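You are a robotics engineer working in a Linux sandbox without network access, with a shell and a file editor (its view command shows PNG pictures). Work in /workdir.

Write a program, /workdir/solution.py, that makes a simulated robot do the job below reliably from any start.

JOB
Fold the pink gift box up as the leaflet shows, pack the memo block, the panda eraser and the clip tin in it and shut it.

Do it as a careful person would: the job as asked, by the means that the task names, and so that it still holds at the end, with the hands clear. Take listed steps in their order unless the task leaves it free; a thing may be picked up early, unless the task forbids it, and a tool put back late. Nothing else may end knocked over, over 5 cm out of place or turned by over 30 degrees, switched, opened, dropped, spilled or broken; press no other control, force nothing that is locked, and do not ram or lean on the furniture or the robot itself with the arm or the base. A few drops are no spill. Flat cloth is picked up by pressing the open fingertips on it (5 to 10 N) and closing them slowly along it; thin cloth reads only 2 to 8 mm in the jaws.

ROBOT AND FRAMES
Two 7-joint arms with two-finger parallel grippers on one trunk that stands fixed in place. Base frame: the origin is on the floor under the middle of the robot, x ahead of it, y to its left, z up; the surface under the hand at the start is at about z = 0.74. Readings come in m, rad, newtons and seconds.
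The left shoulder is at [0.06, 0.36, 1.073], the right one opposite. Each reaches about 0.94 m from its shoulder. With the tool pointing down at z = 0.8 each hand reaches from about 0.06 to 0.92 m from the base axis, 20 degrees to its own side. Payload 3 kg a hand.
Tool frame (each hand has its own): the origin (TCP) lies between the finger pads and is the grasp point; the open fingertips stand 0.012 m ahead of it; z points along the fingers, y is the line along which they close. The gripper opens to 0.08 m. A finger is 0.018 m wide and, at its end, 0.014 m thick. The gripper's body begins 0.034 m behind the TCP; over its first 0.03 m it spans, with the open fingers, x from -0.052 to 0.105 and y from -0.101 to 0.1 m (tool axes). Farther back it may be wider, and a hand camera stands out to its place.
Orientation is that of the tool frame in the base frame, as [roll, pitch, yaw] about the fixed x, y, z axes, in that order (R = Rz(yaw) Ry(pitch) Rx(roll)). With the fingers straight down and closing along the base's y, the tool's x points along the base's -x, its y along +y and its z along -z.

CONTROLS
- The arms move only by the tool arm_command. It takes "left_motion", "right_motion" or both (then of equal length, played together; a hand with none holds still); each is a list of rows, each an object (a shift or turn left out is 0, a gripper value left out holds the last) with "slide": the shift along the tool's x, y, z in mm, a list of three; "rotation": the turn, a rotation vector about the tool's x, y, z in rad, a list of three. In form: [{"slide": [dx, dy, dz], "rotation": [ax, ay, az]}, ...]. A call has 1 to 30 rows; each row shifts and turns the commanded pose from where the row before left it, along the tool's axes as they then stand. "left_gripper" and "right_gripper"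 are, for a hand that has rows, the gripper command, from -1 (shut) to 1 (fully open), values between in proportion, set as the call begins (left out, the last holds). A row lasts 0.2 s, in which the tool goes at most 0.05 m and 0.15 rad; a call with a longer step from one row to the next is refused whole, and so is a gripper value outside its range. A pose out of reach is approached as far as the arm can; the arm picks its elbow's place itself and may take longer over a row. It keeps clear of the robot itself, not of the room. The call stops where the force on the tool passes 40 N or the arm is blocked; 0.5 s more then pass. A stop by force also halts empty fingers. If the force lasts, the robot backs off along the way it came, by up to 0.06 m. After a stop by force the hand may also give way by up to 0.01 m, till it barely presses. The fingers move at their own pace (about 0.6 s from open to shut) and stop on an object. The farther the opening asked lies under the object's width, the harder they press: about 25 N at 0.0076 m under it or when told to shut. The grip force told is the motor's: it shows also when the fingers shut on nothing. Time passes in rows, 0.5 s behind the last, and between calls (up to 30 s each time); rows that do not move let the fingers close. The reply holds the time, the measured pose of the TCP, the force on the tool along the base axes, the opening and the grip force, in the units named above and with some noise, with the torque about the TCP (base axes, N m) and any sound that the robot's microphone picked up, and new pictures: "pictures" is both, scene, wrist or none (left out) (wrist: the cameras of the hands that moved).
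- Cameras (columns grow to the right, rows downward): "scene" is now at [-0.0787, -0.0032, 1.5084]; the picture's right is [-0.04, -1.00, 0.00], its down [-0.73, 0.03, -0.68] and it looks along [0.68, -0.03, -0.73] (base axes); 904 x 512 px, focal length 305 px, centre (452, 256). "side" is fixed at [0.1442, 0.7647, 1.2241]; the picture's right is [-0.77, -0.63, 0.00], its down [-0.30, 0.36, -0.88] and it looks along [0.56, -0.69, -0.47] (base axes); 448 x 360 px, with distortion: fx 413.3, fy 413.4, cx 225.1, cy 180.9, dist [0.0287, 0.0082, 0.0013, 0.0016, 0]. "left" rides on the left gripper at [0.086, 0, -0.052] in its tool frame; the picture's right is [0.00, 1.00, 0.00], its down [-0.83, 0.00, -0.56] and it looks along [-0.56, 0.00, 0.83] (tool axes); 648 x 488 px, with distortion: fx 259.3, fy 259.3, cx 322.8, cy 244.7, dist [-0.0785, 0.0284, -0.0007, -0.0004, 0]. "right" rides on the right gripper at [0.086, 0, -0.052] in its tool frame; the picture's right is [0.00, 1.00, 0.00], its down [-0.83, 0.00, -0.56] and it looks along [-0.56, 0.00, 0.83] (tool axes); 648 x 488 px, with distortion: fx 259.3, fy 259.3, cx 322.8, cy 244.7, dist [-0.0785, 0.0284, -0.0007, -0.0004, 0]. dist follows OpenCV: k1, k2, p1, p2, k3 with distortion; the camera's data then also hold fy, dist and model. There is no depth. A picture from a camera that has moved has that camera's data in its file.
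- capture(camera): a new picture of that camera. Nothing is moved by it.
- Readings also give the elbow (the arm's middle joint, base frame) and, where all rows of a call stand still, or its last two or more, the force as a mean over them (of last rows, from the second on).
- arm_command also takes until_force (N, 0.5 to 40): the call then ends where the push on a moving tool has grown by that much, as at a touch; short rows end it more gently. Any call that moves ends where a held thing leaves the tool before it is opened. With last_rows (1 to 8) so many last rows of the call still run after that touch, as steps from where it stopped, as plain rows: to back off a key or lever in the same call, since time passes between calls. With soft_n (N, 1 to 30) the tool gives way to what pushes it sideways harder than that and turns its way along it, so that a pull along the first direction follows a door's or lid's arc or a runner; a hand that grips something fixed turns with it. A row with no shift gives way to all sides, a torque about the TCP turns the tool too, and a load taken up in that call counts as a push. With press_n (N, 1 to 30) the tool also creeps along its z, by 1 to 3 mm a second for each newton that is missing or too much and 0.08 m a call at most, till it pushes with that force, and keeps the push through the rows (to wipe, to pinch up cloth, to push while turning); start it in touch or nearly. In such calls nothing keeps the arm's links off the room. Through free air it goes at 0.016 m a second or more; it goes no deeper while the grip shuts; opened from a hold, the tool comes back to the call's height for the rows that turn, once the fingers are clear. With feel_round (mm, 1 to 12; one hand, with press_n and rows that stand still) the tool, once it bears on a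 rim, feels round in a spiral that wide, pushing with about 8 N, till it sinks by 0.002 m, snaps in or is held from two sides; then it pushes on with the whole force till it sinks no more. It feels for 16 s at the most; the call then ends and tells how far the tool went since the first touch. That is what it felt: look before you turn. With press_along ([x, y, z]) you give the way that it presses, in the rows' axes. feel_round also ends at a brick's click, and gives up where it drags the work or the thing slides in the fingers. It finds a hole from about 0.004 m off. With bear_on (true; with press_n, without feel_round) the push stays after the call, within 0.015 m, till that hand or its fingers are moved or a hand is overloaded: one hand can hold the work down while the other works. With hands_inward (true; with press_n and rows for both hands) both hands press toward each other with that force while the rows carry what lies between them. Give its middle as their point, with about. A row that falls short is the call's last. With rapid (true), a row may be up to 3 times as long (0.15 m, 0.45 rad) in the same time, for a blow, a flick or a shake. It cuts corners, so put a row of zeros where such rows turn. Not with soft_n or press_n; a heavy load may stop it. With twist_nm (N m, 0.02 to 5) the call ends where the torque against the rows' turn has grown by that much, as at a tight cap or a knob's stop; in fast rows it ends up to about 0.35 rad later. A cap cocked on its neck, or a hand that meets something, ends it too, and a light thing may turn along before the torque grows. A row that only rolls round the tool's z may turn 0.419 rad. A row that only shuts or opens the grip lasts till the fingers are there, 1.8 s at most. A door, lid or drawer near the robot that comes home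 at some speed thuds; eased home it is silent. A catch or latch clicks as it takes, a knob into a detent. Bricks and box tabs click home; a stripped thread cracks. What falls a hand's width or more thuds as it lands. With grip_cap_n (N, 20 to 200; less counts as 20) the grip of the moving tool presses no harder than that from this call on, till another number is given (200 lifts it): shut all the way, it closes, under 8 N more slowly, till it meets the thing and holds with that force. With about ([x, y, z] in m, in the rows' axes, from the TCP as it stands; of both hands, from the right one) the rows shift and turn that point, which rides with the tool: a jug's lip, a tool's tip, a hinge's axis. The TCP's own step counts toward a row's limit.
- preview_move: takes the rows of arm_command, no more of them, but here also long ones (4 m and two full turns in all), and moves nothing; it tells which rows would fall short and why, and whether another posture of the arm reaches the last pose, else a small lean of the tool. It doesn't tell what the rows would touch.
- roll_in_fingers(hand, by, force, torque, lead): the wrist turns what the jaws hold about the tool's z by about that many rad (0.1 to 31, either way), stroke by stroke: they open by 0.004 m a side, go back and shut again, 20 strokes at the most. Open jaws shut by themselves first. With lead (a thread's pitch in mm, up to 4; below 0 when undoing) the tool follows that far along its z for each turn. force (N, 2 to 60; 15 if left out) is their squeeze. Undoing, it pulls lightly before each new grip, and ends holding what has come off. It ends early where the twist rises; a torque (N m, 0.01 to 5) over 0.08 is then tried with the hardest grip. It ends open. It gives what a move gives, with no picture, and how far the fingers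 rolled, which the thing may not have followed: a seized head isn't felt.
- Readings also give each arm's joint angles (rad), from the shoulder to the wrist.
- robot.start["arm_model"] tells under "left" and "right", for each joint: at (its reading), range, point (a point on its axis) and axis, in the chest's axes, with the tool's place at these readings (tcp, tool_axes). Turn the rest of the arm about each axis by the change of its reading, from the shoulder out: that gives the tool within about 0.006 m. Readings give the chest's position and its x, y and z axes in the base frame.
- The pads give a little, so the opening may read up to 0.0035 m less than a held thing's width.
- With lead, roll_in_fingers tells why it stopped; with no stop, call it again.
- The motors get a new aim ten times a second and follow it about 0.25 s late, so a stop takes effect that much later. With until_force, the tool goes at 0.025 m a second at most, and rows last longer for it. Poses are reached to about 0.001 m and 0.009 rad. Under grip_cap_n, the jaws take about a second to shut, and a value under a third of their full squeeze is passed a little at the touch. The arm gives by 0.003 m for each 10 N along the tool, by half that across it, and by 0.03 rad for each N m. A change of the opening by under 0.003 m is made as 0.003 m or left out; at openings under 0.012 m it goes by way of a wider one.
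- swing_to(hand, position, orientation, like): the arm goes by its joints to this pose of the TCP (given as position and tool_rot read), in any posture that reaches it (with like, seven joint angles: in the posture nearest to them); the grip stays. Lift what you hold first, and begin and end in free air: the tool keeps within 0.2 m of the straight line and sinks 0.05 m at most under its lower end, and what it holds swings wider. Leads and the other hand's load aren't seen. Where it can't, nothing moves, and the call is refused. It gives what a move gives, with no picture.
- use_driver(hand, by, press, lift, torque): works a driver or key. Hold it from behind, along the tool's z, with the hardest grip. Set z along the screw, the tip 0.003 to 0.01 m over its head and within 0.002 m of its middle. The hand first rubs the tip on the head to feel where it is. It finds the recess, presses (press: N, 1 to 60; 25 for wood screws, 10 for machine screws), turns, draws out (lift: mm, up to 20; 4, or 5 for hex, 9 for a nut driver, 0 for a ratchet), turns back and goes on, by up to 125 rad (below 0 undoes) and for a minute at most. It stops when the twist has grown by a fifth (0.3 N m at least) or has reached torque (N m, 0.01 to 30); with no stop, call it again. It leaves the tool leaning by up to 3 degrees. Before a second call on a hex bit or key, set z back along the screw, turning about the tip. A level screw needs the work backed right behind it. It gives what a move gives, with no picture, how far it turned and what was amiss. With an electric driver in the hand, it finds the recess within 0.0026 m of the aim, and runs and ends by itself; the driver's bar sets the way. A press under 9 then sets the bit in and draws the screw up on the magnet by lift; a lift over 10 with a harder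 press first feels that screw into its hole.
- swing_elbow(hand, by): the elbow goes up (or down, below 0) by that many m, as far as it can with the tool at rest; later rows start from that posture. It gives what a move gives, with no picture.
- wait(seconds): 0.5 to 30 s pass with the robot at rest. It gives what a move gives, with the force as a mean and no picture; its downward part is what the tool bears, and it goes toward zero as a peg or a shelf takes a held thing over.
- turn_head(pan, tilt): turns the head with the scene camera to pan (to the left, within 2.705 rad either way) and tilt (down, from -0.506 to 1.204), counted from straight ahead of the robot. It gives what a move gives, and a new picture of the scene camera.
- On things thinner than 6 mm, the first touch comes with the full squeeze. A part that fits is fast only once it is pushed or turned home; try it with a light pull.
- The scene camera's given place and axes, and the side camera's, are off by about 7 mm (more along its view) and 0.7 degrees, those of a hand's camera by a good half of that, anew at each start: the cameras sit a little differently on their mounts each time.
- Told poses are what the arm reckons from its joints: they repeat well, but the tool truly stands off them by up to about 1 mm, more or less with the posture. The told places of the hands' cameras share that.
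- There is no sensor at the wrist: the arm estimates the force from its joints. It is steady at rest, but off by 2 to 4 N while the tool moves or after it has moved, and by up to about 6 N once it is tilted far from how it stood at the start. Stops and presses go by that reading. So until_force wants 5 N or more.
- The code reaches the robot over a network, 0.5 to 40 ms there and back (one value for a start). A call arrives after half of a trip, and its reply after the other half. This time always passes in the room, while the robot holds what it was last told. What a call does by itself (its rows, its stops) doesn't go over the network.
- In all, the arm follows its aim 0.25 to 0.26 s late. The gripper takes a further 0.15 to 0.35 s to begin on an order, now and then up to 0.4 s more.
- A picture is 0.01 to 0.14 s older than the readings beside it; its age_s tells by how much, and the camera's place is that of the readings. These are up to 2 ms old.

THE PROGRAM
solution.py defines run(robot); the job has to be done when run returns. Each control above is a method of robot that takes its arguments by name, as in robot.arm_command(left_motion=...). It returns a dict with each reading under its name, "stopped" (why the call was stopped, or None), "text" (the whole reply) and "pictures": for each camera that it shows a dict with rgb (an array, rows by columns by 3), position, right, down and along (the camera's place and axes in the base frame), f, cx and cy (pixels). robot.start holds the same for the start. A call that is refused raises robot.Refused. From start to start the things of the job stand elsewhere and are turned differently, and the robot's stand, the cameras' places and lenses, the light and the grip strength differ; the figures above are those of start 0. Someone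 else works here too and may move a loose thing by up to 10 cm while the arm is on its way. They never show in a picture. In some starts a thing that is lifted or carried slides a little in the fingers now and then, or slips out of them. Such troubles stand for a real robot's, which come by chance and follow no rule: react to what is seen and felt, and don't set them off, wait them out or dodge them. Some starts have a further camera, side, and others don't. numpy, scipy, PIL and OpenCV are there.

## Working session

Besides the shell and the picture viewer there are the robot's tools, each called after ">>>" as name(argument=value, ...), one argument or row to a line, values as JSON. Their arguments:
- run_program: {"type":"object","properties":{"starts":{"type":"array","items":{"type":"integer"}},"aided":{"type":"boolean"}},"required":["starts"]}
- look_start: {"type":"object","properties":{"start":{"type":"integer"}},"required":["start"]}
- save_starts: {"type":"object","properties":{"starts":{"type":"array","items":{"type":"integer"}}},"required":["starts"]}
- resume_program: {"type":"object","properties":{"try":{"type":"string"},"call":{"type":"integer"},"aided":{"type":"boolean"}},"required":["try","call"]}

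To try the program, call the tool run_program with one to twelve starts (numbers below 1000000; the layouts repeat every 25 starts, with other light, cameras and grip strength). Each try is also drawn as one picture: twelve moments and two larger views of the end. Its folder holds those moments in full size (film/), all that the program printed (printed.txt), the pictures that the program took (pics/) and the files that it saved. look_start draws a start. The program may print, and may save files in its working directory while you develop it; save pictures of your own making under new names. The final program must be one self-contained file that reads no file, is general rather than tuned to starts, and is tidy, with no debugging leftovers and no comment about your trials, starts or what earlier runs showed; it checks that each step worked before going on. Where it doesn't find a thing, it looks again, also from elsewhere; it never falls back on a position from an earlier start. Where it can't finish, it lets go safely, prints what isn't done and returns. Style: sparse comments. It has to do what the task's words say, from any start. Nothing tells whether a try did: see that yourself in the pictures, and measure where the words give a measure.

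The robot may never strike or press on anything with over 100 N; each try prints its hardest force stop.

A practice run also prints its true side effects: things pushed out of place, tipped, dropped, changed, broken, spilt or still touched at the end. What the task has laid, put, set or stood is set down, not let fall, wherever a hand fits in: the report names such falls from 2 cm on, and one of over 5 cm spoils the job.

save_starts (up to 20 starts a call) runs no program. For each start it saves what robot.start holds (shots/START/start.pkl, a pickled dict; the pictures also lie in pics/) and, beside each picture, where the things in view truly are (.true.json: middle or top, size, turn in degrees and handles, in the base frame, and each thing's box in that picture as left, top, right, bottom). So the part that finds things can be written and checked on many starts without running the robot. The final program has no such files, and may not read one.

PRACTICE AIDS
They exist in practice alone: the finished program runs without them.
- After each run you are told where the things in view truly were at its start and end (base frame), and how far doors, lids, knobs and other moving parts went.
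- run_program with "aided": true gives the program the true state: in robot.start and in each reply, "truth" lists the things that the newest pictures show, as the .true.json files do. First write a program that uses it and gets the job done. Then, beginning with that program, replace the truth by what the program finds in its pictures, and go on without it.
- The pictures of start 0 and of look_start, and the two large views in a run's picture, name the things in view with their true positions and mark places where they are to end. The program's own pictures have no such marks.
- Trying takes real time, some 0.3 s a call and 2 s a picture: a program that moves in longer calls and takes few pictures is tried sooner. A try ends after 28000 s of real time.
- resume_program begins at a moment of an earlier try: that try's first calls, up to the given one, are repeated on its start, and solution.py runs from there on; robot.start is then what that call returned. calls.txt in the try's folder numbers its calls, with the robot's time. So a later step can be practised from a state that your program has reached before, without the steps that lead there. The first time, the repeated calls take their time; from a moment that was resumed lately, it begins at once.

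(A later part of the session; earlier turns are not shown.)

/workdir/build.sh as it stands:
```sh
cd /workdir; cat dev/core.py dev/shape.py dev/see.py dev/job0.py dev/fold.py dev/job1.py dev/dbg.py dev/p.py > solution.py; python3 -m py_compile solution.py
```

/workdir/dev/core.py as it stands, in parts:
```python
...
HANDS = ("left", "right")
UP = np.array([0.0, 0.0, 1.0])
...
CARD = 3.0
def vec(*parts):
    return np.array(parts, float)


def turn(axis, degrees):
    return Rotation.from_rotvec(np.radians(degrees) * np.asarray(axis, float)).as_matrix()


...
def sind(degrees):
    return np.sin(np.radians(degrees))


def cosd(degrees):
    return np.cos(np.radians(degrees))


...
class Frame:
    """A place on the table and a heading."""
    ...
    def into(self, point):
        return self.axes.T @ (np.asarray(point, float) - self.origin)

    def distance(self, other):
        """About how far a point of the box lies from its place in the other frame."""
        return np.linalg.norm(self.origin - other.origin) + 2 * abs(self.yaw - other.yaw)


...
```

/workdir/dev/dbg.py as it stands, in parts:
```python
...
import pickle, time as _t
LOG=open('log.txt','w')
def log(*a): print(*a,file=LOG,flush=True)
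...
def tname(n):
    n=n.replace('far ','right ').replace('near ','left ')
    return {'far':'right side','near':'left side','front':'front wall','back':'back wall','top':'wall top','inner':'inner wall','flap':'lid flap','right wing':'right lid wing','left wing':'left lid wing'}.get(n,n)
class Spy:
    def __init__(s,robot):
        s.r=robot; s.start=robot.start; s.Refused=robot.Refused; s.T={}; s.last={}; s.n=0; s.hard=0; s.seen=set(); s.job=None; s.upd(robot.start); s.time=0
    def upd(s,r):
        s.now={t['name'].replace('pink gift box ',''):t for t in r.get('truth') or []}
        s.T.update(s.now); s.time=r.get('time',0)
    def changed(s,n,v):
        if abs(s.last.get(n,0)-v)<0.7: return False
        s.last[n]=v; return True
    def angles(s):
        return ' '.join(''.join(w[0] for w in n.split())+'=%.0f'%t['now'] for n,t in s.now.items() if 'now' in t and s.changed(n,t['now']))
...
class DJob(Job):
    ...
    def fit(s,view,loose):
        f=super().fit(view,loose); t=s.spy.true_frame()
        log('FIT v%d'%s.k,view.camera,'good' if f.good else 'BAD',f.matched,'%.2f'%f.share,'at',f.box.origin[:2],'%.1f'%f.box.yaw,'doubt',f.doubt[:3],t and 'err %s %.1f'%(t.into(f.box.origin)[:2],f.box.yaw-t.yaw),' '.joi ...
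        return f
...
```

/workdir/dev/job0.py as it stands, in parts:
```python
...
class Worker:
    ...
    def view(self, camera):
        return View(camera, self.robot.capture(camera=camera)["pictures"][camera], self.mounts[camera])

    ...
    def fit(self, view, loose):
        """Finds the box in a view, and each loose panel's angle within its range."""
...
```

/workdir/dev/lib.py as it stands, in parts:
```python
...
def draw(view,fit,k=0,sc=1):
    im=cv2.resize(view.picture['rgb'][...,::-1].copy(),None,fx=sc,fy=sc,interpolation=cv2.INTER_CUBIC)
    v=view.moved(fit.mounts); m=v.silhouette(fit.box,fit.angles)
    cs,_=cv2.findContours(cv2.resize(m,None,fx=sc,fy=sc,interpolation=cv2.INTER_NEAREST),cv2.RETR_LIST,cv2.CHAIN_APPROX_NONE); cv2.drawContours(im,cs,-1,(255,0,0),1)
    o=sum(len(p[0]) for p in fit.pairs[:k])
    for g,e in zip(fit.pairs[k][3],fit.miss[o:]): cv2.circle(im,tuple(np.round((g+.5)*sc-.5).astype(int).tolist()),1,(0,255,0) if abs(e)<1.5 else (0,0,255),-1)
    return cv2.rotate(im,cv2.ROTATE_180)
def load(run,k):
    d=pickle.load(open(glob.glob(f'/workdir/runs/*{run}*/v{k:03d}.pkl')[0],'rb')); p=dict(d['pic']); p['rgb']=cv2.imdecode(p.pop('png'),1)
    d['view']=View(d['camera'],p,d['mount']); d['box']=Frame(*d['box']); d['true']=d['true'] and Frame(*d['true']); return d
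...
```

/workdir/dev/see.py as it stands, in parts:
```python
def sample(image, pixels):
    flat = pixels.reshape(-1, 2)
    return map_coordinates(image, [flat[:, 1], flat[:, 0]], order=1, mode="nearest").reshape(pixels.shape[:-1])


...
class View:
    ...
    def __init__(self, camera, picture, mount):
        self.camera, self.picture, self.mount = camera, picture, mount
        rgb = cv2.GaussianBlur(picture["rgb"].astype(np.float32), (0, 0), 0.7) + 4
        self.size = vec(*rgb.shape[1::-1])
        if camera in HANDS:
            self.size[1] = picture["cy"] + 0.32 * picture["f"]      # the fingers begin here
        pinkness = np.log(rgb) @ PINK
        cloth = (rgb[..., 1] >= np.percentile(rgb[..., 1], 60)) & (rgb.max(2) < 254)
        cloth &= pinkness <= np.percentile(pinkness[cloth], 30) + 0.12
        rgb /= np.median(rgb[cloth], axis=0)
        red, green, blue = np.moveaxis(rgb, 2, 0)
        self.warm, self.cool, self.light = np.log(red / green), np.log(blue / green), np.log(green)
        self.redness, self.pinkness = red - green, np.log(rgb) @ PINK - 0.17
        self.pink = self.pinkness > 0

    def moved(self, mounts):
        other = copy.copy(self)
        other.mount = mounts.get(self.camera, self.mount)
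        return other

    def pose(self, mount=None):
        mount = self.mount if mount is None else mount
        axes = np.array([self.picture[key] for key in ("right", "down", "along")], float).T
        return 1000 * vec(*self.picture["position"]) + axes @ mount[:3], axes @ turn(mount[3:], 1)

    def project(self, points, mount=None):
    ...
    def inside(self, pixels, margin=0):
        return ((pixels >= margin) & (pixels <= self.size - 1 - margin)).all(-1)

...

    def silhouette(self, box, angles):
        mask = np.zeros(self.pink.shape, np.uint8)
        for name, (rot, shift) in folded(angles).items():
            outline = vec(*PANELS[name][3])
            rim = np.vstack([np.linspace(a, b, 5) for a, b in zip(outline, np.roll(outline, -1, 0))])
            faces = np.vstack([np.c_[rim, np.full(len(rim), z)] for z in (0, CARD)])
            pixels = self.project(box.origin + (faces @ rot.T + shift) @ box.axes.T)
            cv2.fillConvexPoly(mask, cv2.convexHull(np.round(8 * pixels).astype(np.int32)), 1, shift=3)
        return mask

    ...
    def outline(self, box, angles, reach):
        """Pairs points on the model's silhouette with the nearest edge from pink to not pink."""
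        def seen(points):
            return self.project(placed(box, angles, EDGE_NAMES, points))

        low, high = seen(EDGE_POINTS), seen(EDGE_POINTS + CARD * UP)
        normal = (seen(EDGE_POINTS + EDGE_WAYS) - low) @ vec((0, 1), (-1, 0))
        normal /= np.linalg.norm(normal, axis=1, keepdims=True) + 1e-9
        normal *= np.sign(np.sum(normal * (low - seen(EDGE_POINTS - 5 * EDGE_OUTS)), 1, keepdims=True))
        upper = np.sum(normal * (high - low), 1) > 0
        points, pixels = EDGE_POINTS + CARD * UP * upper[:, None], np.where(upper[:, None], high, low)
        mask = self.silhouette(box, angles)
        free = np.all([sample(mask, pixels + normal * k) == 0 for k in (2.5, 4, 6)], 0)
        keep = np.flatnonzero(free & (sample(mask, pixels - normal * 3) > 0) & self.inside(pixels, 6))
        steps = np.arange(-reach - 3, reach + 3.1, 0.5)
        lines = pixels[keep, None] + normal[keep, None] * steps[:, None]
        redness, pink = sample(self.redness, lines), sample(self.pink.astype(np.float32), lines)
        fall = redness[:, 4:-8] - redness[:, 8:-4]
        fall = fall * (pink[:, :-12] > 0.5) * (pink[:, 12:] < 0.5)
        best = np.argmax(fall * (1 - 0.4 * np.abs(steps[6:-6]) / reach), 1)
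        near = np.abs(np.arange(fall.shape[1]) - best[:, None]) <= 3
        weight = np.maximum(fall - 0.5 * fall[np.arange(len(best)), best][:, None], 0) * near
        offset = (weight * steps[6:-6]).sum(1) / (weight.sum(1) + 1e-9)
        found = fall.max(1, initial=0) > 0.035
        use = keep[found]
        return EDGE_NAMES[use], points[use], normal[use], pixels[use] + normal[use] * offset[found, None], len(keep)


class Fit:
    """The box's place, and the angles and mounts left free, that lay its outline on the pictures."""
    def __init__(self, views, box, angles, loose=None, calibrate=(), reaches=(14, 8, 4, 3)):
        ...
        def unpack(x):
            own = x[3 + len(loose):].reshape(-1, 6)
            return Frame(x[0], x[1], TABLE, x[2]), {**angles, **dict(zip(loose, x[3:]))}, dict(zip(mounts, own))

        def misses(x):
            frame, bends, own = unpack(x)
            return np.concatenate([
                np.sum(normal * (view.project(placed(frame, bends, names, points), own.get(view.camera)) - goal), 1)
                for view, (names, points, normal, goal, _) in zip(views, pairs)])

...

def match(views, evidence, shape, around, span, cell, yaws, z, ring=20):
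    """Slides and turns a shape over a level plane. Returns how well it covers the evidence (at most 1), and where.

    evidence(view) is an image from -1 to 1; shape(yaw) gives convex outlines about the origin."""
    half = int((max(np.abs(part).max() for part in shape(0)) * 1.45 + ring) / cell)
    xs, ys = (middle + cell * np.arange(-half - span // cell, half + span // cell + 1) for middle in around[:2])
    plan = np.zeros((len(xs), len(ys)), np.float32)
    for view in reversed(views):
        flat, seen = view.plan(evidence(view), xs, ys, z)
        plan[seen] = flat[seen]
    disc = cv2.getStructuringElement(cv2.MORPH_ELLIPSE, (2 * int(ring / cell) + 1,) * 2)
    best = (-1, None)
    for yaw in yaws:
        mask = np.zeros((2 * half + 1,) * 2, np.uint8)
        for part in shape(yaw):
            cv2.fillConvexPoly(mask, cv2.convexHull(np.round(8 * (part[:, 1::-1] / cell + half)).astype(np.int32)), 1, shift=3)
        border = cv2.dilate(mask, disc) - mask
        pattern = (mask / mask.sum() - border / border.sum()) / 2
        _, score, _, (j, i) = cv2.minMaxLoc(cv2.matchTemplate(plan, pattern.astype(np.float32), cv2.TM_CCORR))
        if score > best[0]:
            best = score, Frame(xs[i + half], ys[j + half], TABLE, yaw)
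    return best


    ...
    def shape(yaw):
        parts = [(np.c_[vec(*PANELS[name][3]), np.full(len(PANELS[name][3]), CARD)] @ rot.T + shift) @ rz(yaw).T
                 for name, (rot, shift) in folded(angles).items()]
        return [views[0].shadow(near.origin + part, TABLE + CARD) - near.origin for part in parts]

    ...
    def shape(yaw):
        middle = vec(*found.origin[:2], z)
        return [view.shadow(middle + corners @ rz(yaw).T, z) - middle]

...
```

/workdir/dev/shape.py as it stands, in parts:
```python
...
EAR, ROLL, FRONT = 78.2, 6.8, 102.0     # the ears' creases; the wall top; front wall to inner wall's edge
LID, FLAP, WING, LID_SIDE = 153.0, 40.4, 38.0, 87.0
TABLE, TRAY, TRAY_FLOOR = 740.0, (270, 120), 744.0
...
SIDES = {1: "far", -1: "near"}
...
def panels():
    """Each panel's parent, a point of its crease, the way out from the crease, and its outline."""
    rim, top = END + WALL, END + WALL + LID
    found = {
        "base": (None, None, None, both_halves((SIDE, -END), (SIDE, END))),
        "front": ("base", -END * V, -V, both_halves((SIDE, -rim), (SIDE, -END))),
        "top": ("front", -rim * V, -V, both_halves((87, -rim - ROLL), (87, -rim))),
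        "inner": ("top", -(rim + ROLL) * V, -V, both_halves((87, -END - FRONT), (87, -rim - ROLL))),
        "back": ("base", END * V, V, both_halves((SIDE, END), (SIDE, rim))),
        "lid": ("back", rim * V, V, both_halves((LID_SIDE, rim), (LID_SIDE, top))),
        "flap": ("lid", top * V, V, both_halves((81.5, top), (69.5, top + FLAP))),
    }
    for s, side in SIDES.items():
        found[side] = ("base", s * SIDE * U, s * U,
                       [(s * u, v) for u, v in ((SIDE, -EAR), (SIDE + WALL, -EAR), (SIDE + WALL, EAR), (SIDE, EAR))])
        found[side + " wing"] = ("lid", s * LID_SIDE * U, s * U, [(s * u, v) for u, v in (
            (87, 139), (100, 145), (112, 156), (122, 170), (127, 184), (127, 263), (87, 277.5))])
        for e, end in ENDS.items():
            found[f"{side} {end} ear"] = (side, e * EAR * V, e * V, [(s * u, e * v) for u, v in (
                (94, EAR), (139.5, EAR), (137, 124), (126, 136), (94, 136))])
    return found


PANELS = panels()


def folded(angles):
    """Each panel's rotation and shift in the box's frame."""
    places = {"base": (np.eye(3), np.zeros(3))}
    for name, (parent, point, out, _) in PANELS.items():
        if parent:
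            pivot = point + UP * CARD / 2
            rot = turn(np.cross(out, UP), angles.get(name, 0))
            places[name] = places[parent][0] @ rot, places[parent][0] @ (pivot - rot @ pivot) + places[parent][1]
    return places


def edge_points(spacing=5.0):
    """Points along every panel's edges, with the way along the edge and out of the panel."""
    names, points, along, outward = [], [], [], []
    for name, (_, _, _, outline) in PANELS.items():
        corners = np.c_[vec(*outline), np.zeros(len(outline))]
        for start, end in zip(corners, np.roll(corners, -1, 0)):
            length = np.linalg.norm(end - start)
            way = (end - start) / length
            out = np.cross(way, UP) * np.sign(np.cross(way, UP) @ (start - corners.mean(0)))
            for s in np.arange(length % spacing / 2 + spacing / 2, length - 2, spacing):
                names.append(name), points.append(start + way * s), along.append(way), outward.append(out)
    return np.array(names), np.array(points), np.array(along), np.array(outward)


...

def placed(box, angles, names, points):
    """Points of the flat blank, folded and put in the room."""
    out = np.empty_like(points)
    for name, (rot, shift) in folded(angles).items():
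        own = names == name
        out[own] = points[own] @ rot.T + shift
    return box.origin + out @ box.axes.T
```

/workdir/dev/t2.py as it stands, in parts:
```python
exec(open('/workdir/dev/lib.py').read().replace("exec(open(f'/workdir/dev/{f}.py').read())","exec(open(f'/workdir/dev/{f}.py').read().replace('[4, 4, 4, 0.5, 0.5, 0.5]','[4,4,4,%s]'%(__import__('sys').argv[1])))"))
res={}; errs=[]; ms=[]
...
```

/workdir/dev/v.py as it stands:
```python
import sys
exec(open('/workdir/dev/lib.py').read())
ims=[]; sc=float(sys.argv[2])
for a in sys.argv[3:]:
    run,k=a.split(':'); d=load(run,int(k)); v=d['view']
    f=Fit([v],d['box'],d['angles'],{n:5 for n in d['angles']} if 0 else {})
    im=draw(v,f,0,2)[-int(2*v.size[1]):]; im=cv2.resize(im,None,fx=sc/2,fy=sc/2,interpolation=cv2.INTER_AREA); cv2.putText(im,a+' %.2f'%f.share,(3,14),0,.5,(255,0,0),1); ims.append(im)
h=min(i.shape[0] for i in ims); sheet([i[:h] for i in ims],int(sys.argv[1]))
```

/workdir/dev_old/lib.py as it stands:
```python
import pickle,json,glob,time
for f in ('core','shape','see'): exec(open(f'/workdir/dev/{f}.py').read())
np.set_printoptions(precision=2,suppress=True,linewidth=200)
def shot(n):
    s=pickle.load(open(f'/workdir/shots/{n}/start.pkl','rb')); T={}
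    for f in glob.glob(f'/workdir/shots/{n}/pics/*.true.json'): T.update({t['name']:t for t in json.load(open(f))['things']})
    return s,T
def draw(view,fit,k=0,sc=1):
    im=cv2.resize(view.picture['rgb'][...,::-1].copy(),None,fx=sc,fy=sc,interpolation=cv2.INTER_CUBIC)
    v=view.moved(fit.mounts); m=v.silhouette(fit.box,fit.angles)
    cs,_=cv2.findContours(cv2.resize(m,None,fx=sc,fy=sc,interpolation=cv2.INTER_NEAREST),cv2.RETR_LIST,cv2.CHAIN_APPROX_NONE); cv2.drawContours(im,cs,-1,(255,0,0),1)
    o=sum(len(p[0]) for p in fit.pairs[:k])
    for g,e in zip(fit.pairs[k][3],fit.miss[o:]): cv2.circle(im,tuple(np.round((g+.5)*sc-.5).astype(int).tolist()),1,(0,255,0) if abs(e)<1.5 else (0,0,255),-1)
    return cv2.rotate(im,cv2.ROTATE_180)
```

View /workdir/pics/a.png

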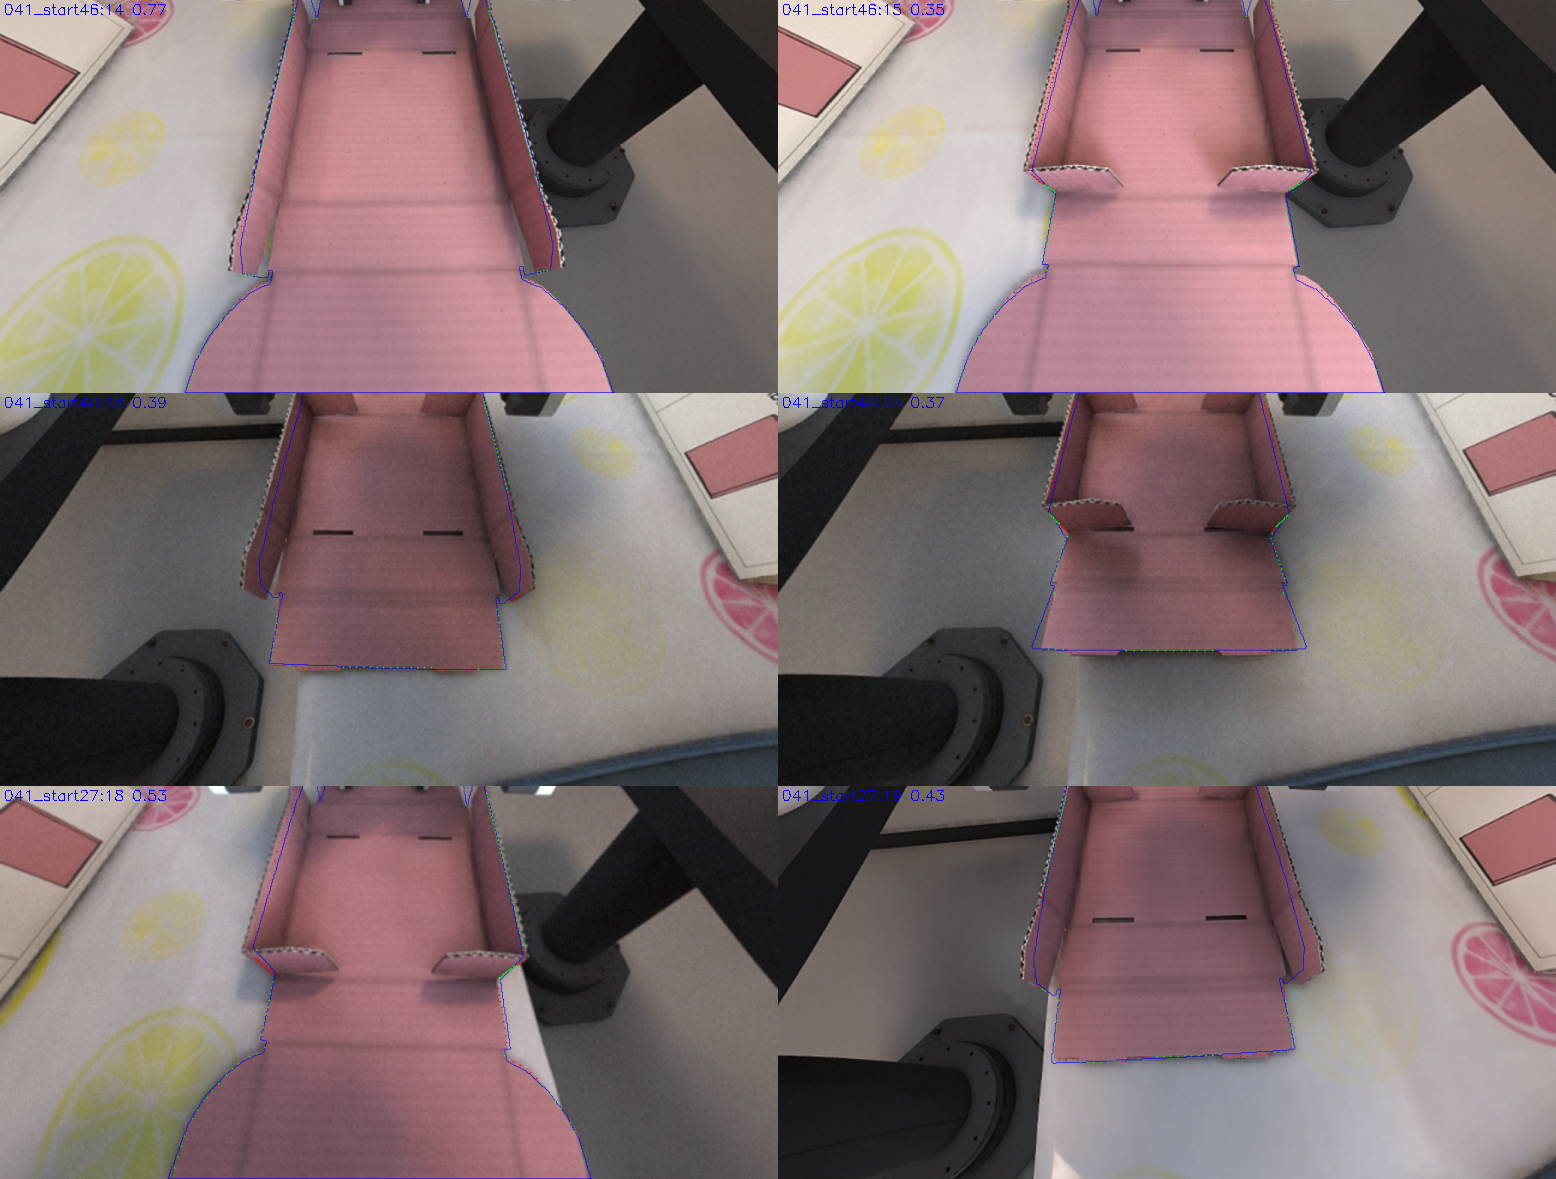

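```bash
cd /workdir; python3 - <<'E'
s=open('dev/shape.py').read()
a=s.index("def edge_points"); b=s.index("def placed")
s=s[:a]+'''def within(outline, points):
    corners = vec(*outline)
    ways, offsets = np.roll(corners, -1, 0) - corners, points[:, None, :2] - corners
    sides = ways[:, 0] * offsets[..., 1] - ways[:, 1] * offsets[..., 0]
    return (sides >= 0).all(1) | (sides <= 0).all(1)


def edge_points(spacing=5.0):
    """Points along the edges of the panels and slots: panel, place, way along, way out, and whether it is a cut."""
    found = []
    loops = [(name, panel[3], 1) for name, panel in PANELS.items()] + [("base", slot, -1) for slot in SLOTS]
    for name, outline, sense in loops:
        corners = np.c_[vec(*outline), np.zeros(len(outline))]
        for start, end in zip(corners, np.roll(corners, -1, 0)):
            length = np.linalg.norm(end - start)
            way = (end - start) / length
            out = np.cross(way, UP) * np.sign(np.cross(way, UP) @ (start - corners.mean(0))) * sense
            for s in np.arange(length % spacing / 2 + spacing / 2, length - 2, spacing):
                point = start + way * s
                cut = sense < 0 or not any(within(panel[3], (point + 4 * out)[None]) for panel in PANELS.values())
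                found.append((name, point, way, out, cut, sense < 0))
    return map(np.array, zip(*found))


EDGE_NAMES, EDGE_POINTS, EDGE_WAYS, EDGE_OUTS, EDGE_CUTS, EDGE_SLOTS = edge_points()


'''+s[b:]
s=s.replace("PANELS = panels()\n","PANELS = panels()\nSLOTS = [[(s * 31.5, -75.5), (s * 69, -75.5), (s * 69, -70.5), (s * 31.5, -70.5)] for s in SIDES]\n")
s=s.replace('''def placed(box, angles, names, points):
    """Points of the flat blank, folded and put in the room."""
    out = np.empty_like(points)
    for name, (rot, shift) in folded(angles).items():
''','''def placed(box, places, names, points):
    """Points of the flat blank, folded and put in the room."""
    out = np.empty_like(points)
    for name, (rot, shift) in places.items():
''')
s=s.replace('''            rot = turn(np.cross(out, UP), angles.get(name, 0))
''','''            sine, cosine = sind(angles.get(name, 0)), cosd(angles.get(name, 0))
            rot = np.eye(3) + np.outer((cosine - 1) * out + sine * UP, out) + np.outer((cosine - 1) * UP - sine * out, UP)
''')
open('dev/shape.py','w').write(s)

s=open('dev/see.py').read()
a=s.index("    def silhouette"); b=s.index("        steps = np.arange(-reach")
s=s[:a]+'''    def outline(self, box, angles, reach, among=True):
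        """Pairs the model's edges that show with the nearest step from pink to not pink."""
        places = folded(angles)
        eyes = {name: rot.T @ (box.into(self.pose()[0]) - shift) for name, (rot, shift) in places.items()}
        eye = np.array([eyes[name] for name in EDGE_NAMES])
        points = EDGE_POINTS + CARD * UP * (eye[:, 2:] > 0)
        ray = (eye - points) / np.linalg.norm(eye - points, axis=1, keepdims=True)

        def seen(points):
            return self.project(placed(box, places, EDGE_NAMES, points))

        def met(points, beyond):
            """Whether the ray through each point meets another panel, up to so many times the point's distance."""
            spots, meets = placed(Frame(0, 0, 0, 0), places, EDGE_NAMES, points), np.zeros(len(points), bool)
            for name, (rot, shift) in places.items():
                way = (spots - shift) @ rot - eyes[name]
                part = (CARD / 2 - eyes[name][2]) / (way[:, 2] + 1e-9)
                meets |= (part > 0) & (part < beyond) & (EDGE_NAMES != name) & within(
                    PANELS[name][3], eyes[name] + way * part[:, None])
            return meets

        pixels = seen(points)
        normal = (seen(points + EDGE_WAYS) - pixels) @ vec((0, 1), (-1, 0))
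        normal /= np.linalg.norm(normal, axis=1, keepdims=True) + 1e-9
        normal *= np.sign(np.sum(normal * (pixels - seen(points - 5 * EDGE_OUTS)), 1, keepdims=True))
        wide = np.sum(normal * (pixels - seen(points - 25 * EDGE_OUTS)), 1) > 4
        free = ~met(points + 2.5 * EDGE_OUTS, 9) & ~met(points + 7 * EDGE_OUTS, 9) & (EDGE_CUTS | (EDGE_NAMES != "base"))
        cut = EDGE_CUTS & (np.sum(ray * EDGE_OUTS, 1) > 0.55)
        keep = np.flatnonzero(among & (free | cut) & wide & ~met(points - 3 * EDGE_OUTS, 0.99) & self.inside(pixels, 6))
'''+s[b:]
s=s.replace('''        fall = redness[:, 4:-8] - redness[:, 8:-4]
        fall = fall * (pink[:, :-12] > 0.5) * (pink[:, 12:] < 0.5)
''','''        fall = redness[:, 4:-8] - redness[:, 8:-4]
        fall = fall * (pink[:, :-12] > 0) * (np.minimum(pink[:, 12:], pink[:, 9:-3]) < 0.03)
''')
s=s.replace("sample(self.pink.astype(np.float32), lines)","sample(self.pinkness, lines)").replace("        self.pink = self.pinkness > 0\n","")
s=s.replace('''            frame, bends, own = unpack(x)
''','''            frame, bends, own = unpack(x)
            places = folded(bends)
''').replace("placed(frame, bends, names, points)","placed(frame, places, names, points)")
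open('dev/see.py','w').write(s)
s=open('dev/lib.py').read()
a=s.index("    v=view.moved(fit.mounts); m="); b=s.index("    o=sum(")
s=s[:a]+'''    v=view.moved(fit.mounts)
    for g in v.project(placed(fit.box,folded(fit.angles),EDGE_NAMES,EDGE_POINTS+1.5*UP)): cv2.circle(im,tuple(np.round((g+.5)*sc-.5).astype(int).tolist()),1,(255,0,0),-1)
'''+s[b:]
s=s.replace("1,(0,255,0) if","2,(0,255,0) if")
open('dev/lib.py','w').write(s)
E
sed -i "s/{n:5 for n in d\['angles'\]} if 0 else {}/{n:6 for n in PANELS if n in d['angles'] or PANELS[n][0] in d['angles']}/" dev/v.py
sed -i 's/\[4, 4, 4, 0.5, 0.5, 0.5\]/[4, 4, 4, 0.4, 0.4, 0.4]/' dev/t2.py
python3 dev/t2.py .001,.001,.001; python3 dev/t2.py .3,.3,.3 | tail -1;  python3 dev/v.py 2 1.2 041_start46:14 041_start46:15 041_start46:18 041_start46:23
```

```text
('base', (-0.0, -1.0)) 210 -0.1 mm -0.08 px  up 3.0
('base', (-0.0, 1.0)) 214 -1.2 mm -0.77 px  up 3.0
('far', (1.0, 0.0)) 664 -0.4 mm -0.18 px  up 3.0
('far back ear', (0.0, 1.0)) 139 -0.6 mm -0.35 px  up 3.0
('far back ear', (1.0, 0.05)) 199 -0.3 mm -0.13 px  up 3.0
('far front ear', (-0.0, -1.0)) 122 0.5 mm 0.26 px  up 3.0
('far front ear', (1.0, -0.05)) 176 -0.5 mm -0.22 px  up 3.0
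('far wing', (0.34, 0.94)) 168 -0.3 mm -0.15 px  up 3.0
('far wing', (1.0, 0.0)) 309 0.7 mm 0.32 px  up 3.0
('flap', (-0.96, 0.28)) 177 0.3 mm 0.24 px  up 3.0
('flap', (0.0, 1.0)) 545 0.4 mm 0.24 px  up 3.0
('flap', (0.96, 0.28)) 146 0.8 mm 0.38 px  up 3.0
('inner', (-1.0, 0.0)) 212 0.3 mm 0.26 px  up 3.0
('inner', (0.0, -1.0)) 817 -0.3 mm -0.17 px  up 3.0
('inner', (1.0, 0.0)) 191 -0.4 mm -0.20 px  up 3.0
('near', (-1.0, -0.0)) 678 -0.2 mm -0.20 px  up 3.0
('near back ear', (-1.0, 0.05)) 180 -0.2 mm -0.17 px  up 3.0
('near back ear', (-0.0, 1.0)) 127 -0.1 mm -0.08 px  up 3.0
('near front ear', (-1.0, -0.05)) 195 0.1 mm 0.05 px  up 3.0
('near front ear', (0.0, -1.0)) 140 0.2 mm 0.15 px  up 3.0
('near wing', (-1.0, -0.0)) 283 0.2 mm 0.17 px  up 3.0
('near wing', (-0.34, 0.94)) 164 -0.2 mm -0.20 px  up 3.0
[-0.21 -0.58  0.23] [3.49 3.4  0.4 ] [ 0.01 -0.42  0.62 -0.   -0.   -0.  ] [0.02 2.96 4.37 0.   0.   0.  ]
[ 0.15 -3.43  0.33] [3.87 2.93 0.36] [ 0.02 -0.5   0.73 -0.07 -0.29 -0.2 ] [0.01 2.73 4.03 0.2  0.18 0.12]
```

View /workdir/pics/a.png

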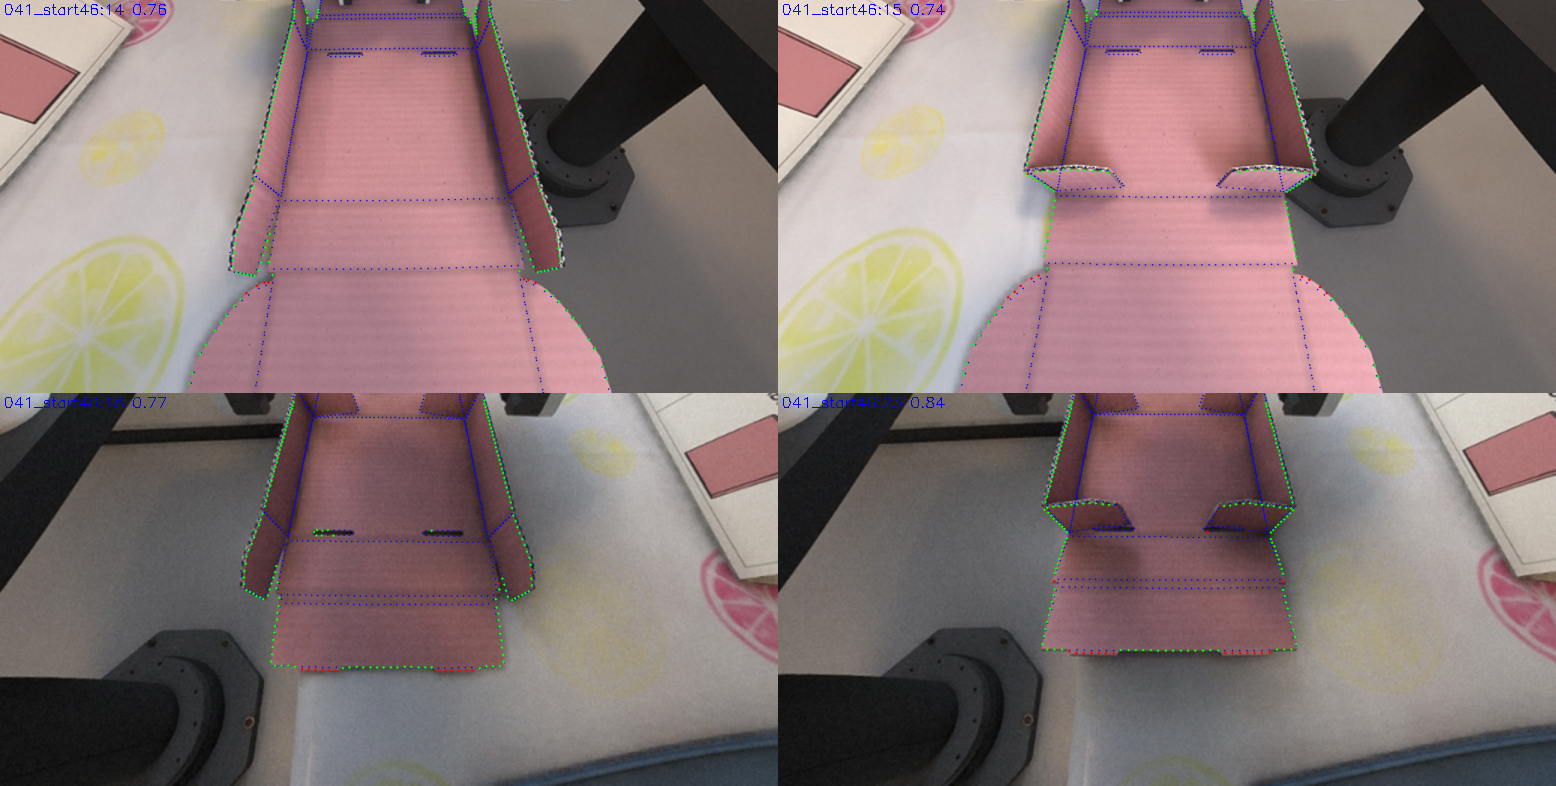

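```bash
cd /workdir; python3 - <<'E'
s=open('dev/shape.py').read()
s=s.replace('''                point = start + way * s
''','''                point = start + way * s
                if name == "inner" and out[1] < -0.9 and 33 < abs(point[0]) < 68:
                    point = point + TAB * out
''').replace("(87, 139), (100, 145), (112, 156), (122, 170), (127, 184)","(87, 137), (100, 143), (112, 154.5), (122, 169.5), (127, 184)")
s=s.replace("LID, FLAP, WING, LID_SIDE = 153.0, 40.4, 38.0, 87.0","LID, FLAP, WING, LID_SIDE, TAB = 153.0, 40.4, 38.0, 87.0, 3.2")
s=s.replace("found.append((name, point, way, out, cut, sense < 0))","found.append((name, point, way, out, cut))").replace(", EDGE_SLOTS","").replace("-70.5","-71")
open('dev/shape.py','w').write(s)
s=open('dev/see.py').read()
s=s.replace('''def match(views''','''def family(name):
    return [name] + [kin for child, panel in PANELS.items() if panel[0] == name for kin in family(child)]


def measure(view, box, angles, ranges):
    """Fits the box to a view, trying each of the named panels over its whole range."""
    def support(name, angle):
        trial = {**angles, name: angle}
        names, points, normal, goal, count = view.outline(box, trial, 2, np.isin(EDGE_NAMES, family(name)))
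        return len(names) - 0.4 * count - 0.03 * abs(angle - angles.get(name, 0))

    loose = {name: 5 for name, panel in PANELS.items() if name in angles or name in ranges or panel[0] in angles}
    fit = Fit([view], box, angles, loose)
    box, angles = fit.box, dict(fit.angles)
    for name, (low, high) in ranges.items():
        angles[name] = max([angles[name], *range(low, high + 1, 3)], key=lambda angle: support(name, angle))
    return Fit([view], box, angles, loose, reaches=(6, 4, 3))


def match(views''')
open('dev/see.py','w').write(s)
E
cat > dev/ev.py <<'E'
import sys
exec(open('/workdir/dev/lib.py').read())
exec(open('/workdir/dev/dbg.py').read().split("class Spy")[0].replace("LOG=open('log.txt','w')",""))
for run in sorted(glob.glob(f'/workdir/runs/{sys.argv[1]}*')):
    run=run.split('/')[-1]; D=[load(run,k+1) for k in range(len(glob.glob(f'/workdir/runs/{run}/v*.pkl')))]
    k=max(i for i,d in enumerate(D) if d['stage']=='prepare')+1; C=D[k-6:k]
    f=Fit([d['view'] for d in C],C[0]['box'],{},calibrate=HANDS,reaches=(14,10,6,4,3)); t=C[0]['true']
    print(run,'cal err',t.into(f.box.origin)[:2],'%.1f %.2f'%(f.box.yaw-t.yaw,f.share))
    for i,d in enumerate(D[k:]):
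        v=d['view'].moved(f.mounts); t0=time.time()
        R={n:(0,99) for n in d['angles'] if ('ear' in n and 'ears' in d['stage'] and d['camera']==('left' if 'back' in n else 'right')) or (n in('far','near') and 'sides' in d['stage']) or n=='front'}
        g=measure(v,d['box'],d['angles'],R); t=d['true']
        print(' ',k+i+1,d['camera'][0],g.matched,'%.2f'%g.share,t and t.into(g.box.origin)[:2],t and '%.1f'%(g.box.yaw-t.yaw),' '.join('%s=%.0f(%s)'%(''.join(w[0] for w in n.split()),g.angles[n],d['truth'].get(tname(n),{}).get('now','')) for n in R),'%.1fs'%(time.time()-t0))
E
python3 dev/ev.py 041
```

```text
041_start27 cal err [-0.4 -1.5] 0.0 0.87
  15 l 142 0.73 [-0.8 -1.7] -0.0  0.1s
  16 l 158 0.83 [ 0.1 -1.5] 0.1 f=20(24.6) n=20(22.5) 1.2s
  17 l 169 0.80 [-0.  -2.3] 0.1 f=85(85.3) n=86(84.8) 1.2s
  18 l 182 0.82 [ 0.4 -1.1] -0.1 fbe=89(91.1) nbe=89(90.6) 1.1s
  19 r 139 0.80 [-1.6 -1.6] 0.2 n=81() 0.7s
  20 r 156 0.91 [-0.2 -1.4] 0.1 n=78() ffe=92(90.2) nfe=94(91.8) 1.6s
  21 r 142 0.88 [-0.7 -1.5] 0.1  0.1s
  22 r 159 0.94 [-0.5 -0.7] -0.0 f=21() 0.7s
  23 r 100 0.96 [ 0.1 -0.1] -0.0 f=86(89.5) 0.8s
041_start32 cal err [-0.  -1.6] 0.2 0.89
  12 l 142 0.73 [-0.1 -1.5] 0.1  0.1s
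  13 l 162 0.83 [ 0.3 -1.2] 0.2 f=19(24.8) n=0(1.2) 0.9s
  14 l 174 0.85 [-0.  -1.3] 0.1 f=85(84.9) n=0(1.2) 0.9s
  15 l 138 0.71 [-0.1 -1.5] 0.1 f=83(82.9) n=-0(1.2) 0.9s
041_start37 cal err [-0.9 -1.5] 0.1 0.82
  12 l 143 0.73 [-1.  -1.5] 0.0  0.1s
  13 l 159 0.83 [-0.5 -1.2] -0.1 f=20(23.5) n=19(21.9) 0.9s
  14 l 164 0.81 [-0.2 -1.7] -0.1 f=85(85.2) n=85(84.5) 0.9s
  15 l 171 0.81 [-0.3 -0.5] 0.0 fbe=90(91.1) nbe=91(92.0) 0.9s
  16 r 157 0.84 [-0.6 -2. ] 0.0 n=81() 0.5s
  17 r 144 0.85 [-0.3 -1.2] -0.1 n=81() ffe=93(90.6) nfe=93(90.8) 1.3s
  18 r 148 0.87 [-0.5 -1. ] -0.1 n=81() ffe=93(90.6) nfe=93(90.7) 1.2s
  19 r 133 0.84 [-0.2 -1.2] -0.0  0.1s
  20 r 145 0.86 [-0.6 -1.6] -0.0 f=14() 0.5s
  21 r 132 0.85 [-0.6 -1.3] 0.1 f=13(7.8) 0.5s
  22 r 149 0.88 [-0.5 -0.5] 0.0 f=27() 0.5s
041_start41 cal err [-0.  -1.3] -0.2 0.84
  12 l 145 0.76 [ 0.1 -0.6] -0.0  0.1s
  13 l 159 0.86 [ 0.5 -0.4] 0.0 f=20(24.8) n=20(21.6) 0.9s
  14 l 166 0.81 [ 0.5 -0.9] -0.1 f=85(84.8) n=86(85.1) 0.9s
  15 l 175 0.83 [0.2 0.1] -0.2 fbe=90(91.4) nbe=87(87.8) 0.8s
  16 l 173 0.82 [0.4 0.5] -0.1 fbe=94(94.6) nbe=87(87.8) 0.8s
  17 l 176 0.83 [0.3 0.3] -0.1 fbe=94(94.6) nbe=87(87.8) 0.8s
041_start44 cal err [ 0.  -1.3] 0.1 0.87
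  15 l 140 0.72 [ 0.1 -1.1] 0.0  0.1s
  16 l 164 0.83 [ 0.7 -0.8] 0.1 f=19(24.5) n=1(1.0) 0.9s
  17 l 163 0.82 [ 0.6 -0.8] -0.0 f=85(84.3) n=1(1.0) 0.9s
  18 l 138 0.72 [ 0.7 -1. ] 0.0 f=81(81.1) n=1(1.0) 0.9s
  19 l 159 0.82 [ 0.5 -1.1] -0.0 f=81(80.6) n=-0(0.1) 0.9s
  20 l 160 0.82 [ 0.5 -0.8] -0.0 f=81(80.6) n=-0(0.1) 0.9s
  21 l 135 0.71 [ 0.5 -0.9] 0.0 f=77(77.1) n=-0(0.1) 0.9s
041_start46 cal err [-0.7 -0.6] 0.0 0.87
  12 l 147 0.77 [-0.2 -0.6] -0.1  0.1s
  13 l 151 0.82 [-0.2 -0. ] -0.0 f=20(24.4) n=20(23.0) 1.1s
  14 l 170 0.82 [ 0.3 -0.6] 0.1 f=85(85.2) n=86(85.0) 0.9s
  15 l 172 0.82 [-0.2  0.6] -0.0 fbe=91(91.5) nbe=91(91.6) 0.8s
  16 l 222 0.79 [-0.5  0.3] 0.0 fbe=90(91.5) nbe=91(91.6) 0.9s
  17 l 227 0.79 [-0.5  0.4] -0.0 fbe=90(91.5) nbe=90(91.6) 0.9s
  18 r 160 0.83 [-0.8 -0.4] 0.0 n=81() 0.5s
  19 r 185 0.80 [-0.9 -0.7] -0.1 n=81(79.9) 0.6s
  20 r 216 0.83 [-0.9 -0.9] -0.0 n=80(79.9) 0.5s
  21 r 158 0.91 [-0.9 -0.3] 0.1 n=80() ffe=93(91.5) nfe=93(91.7) 1.2s
  22 r 144 0.87 [-0.9 -0.4] -0.0  0.1s
  23 r 161 0.94 [-0.5  0.2] 0.2 f=22() 0.5s
  24 r 103 0.94 [-1.   1.7] -0.1 f=85(89.5) 0.5s
```

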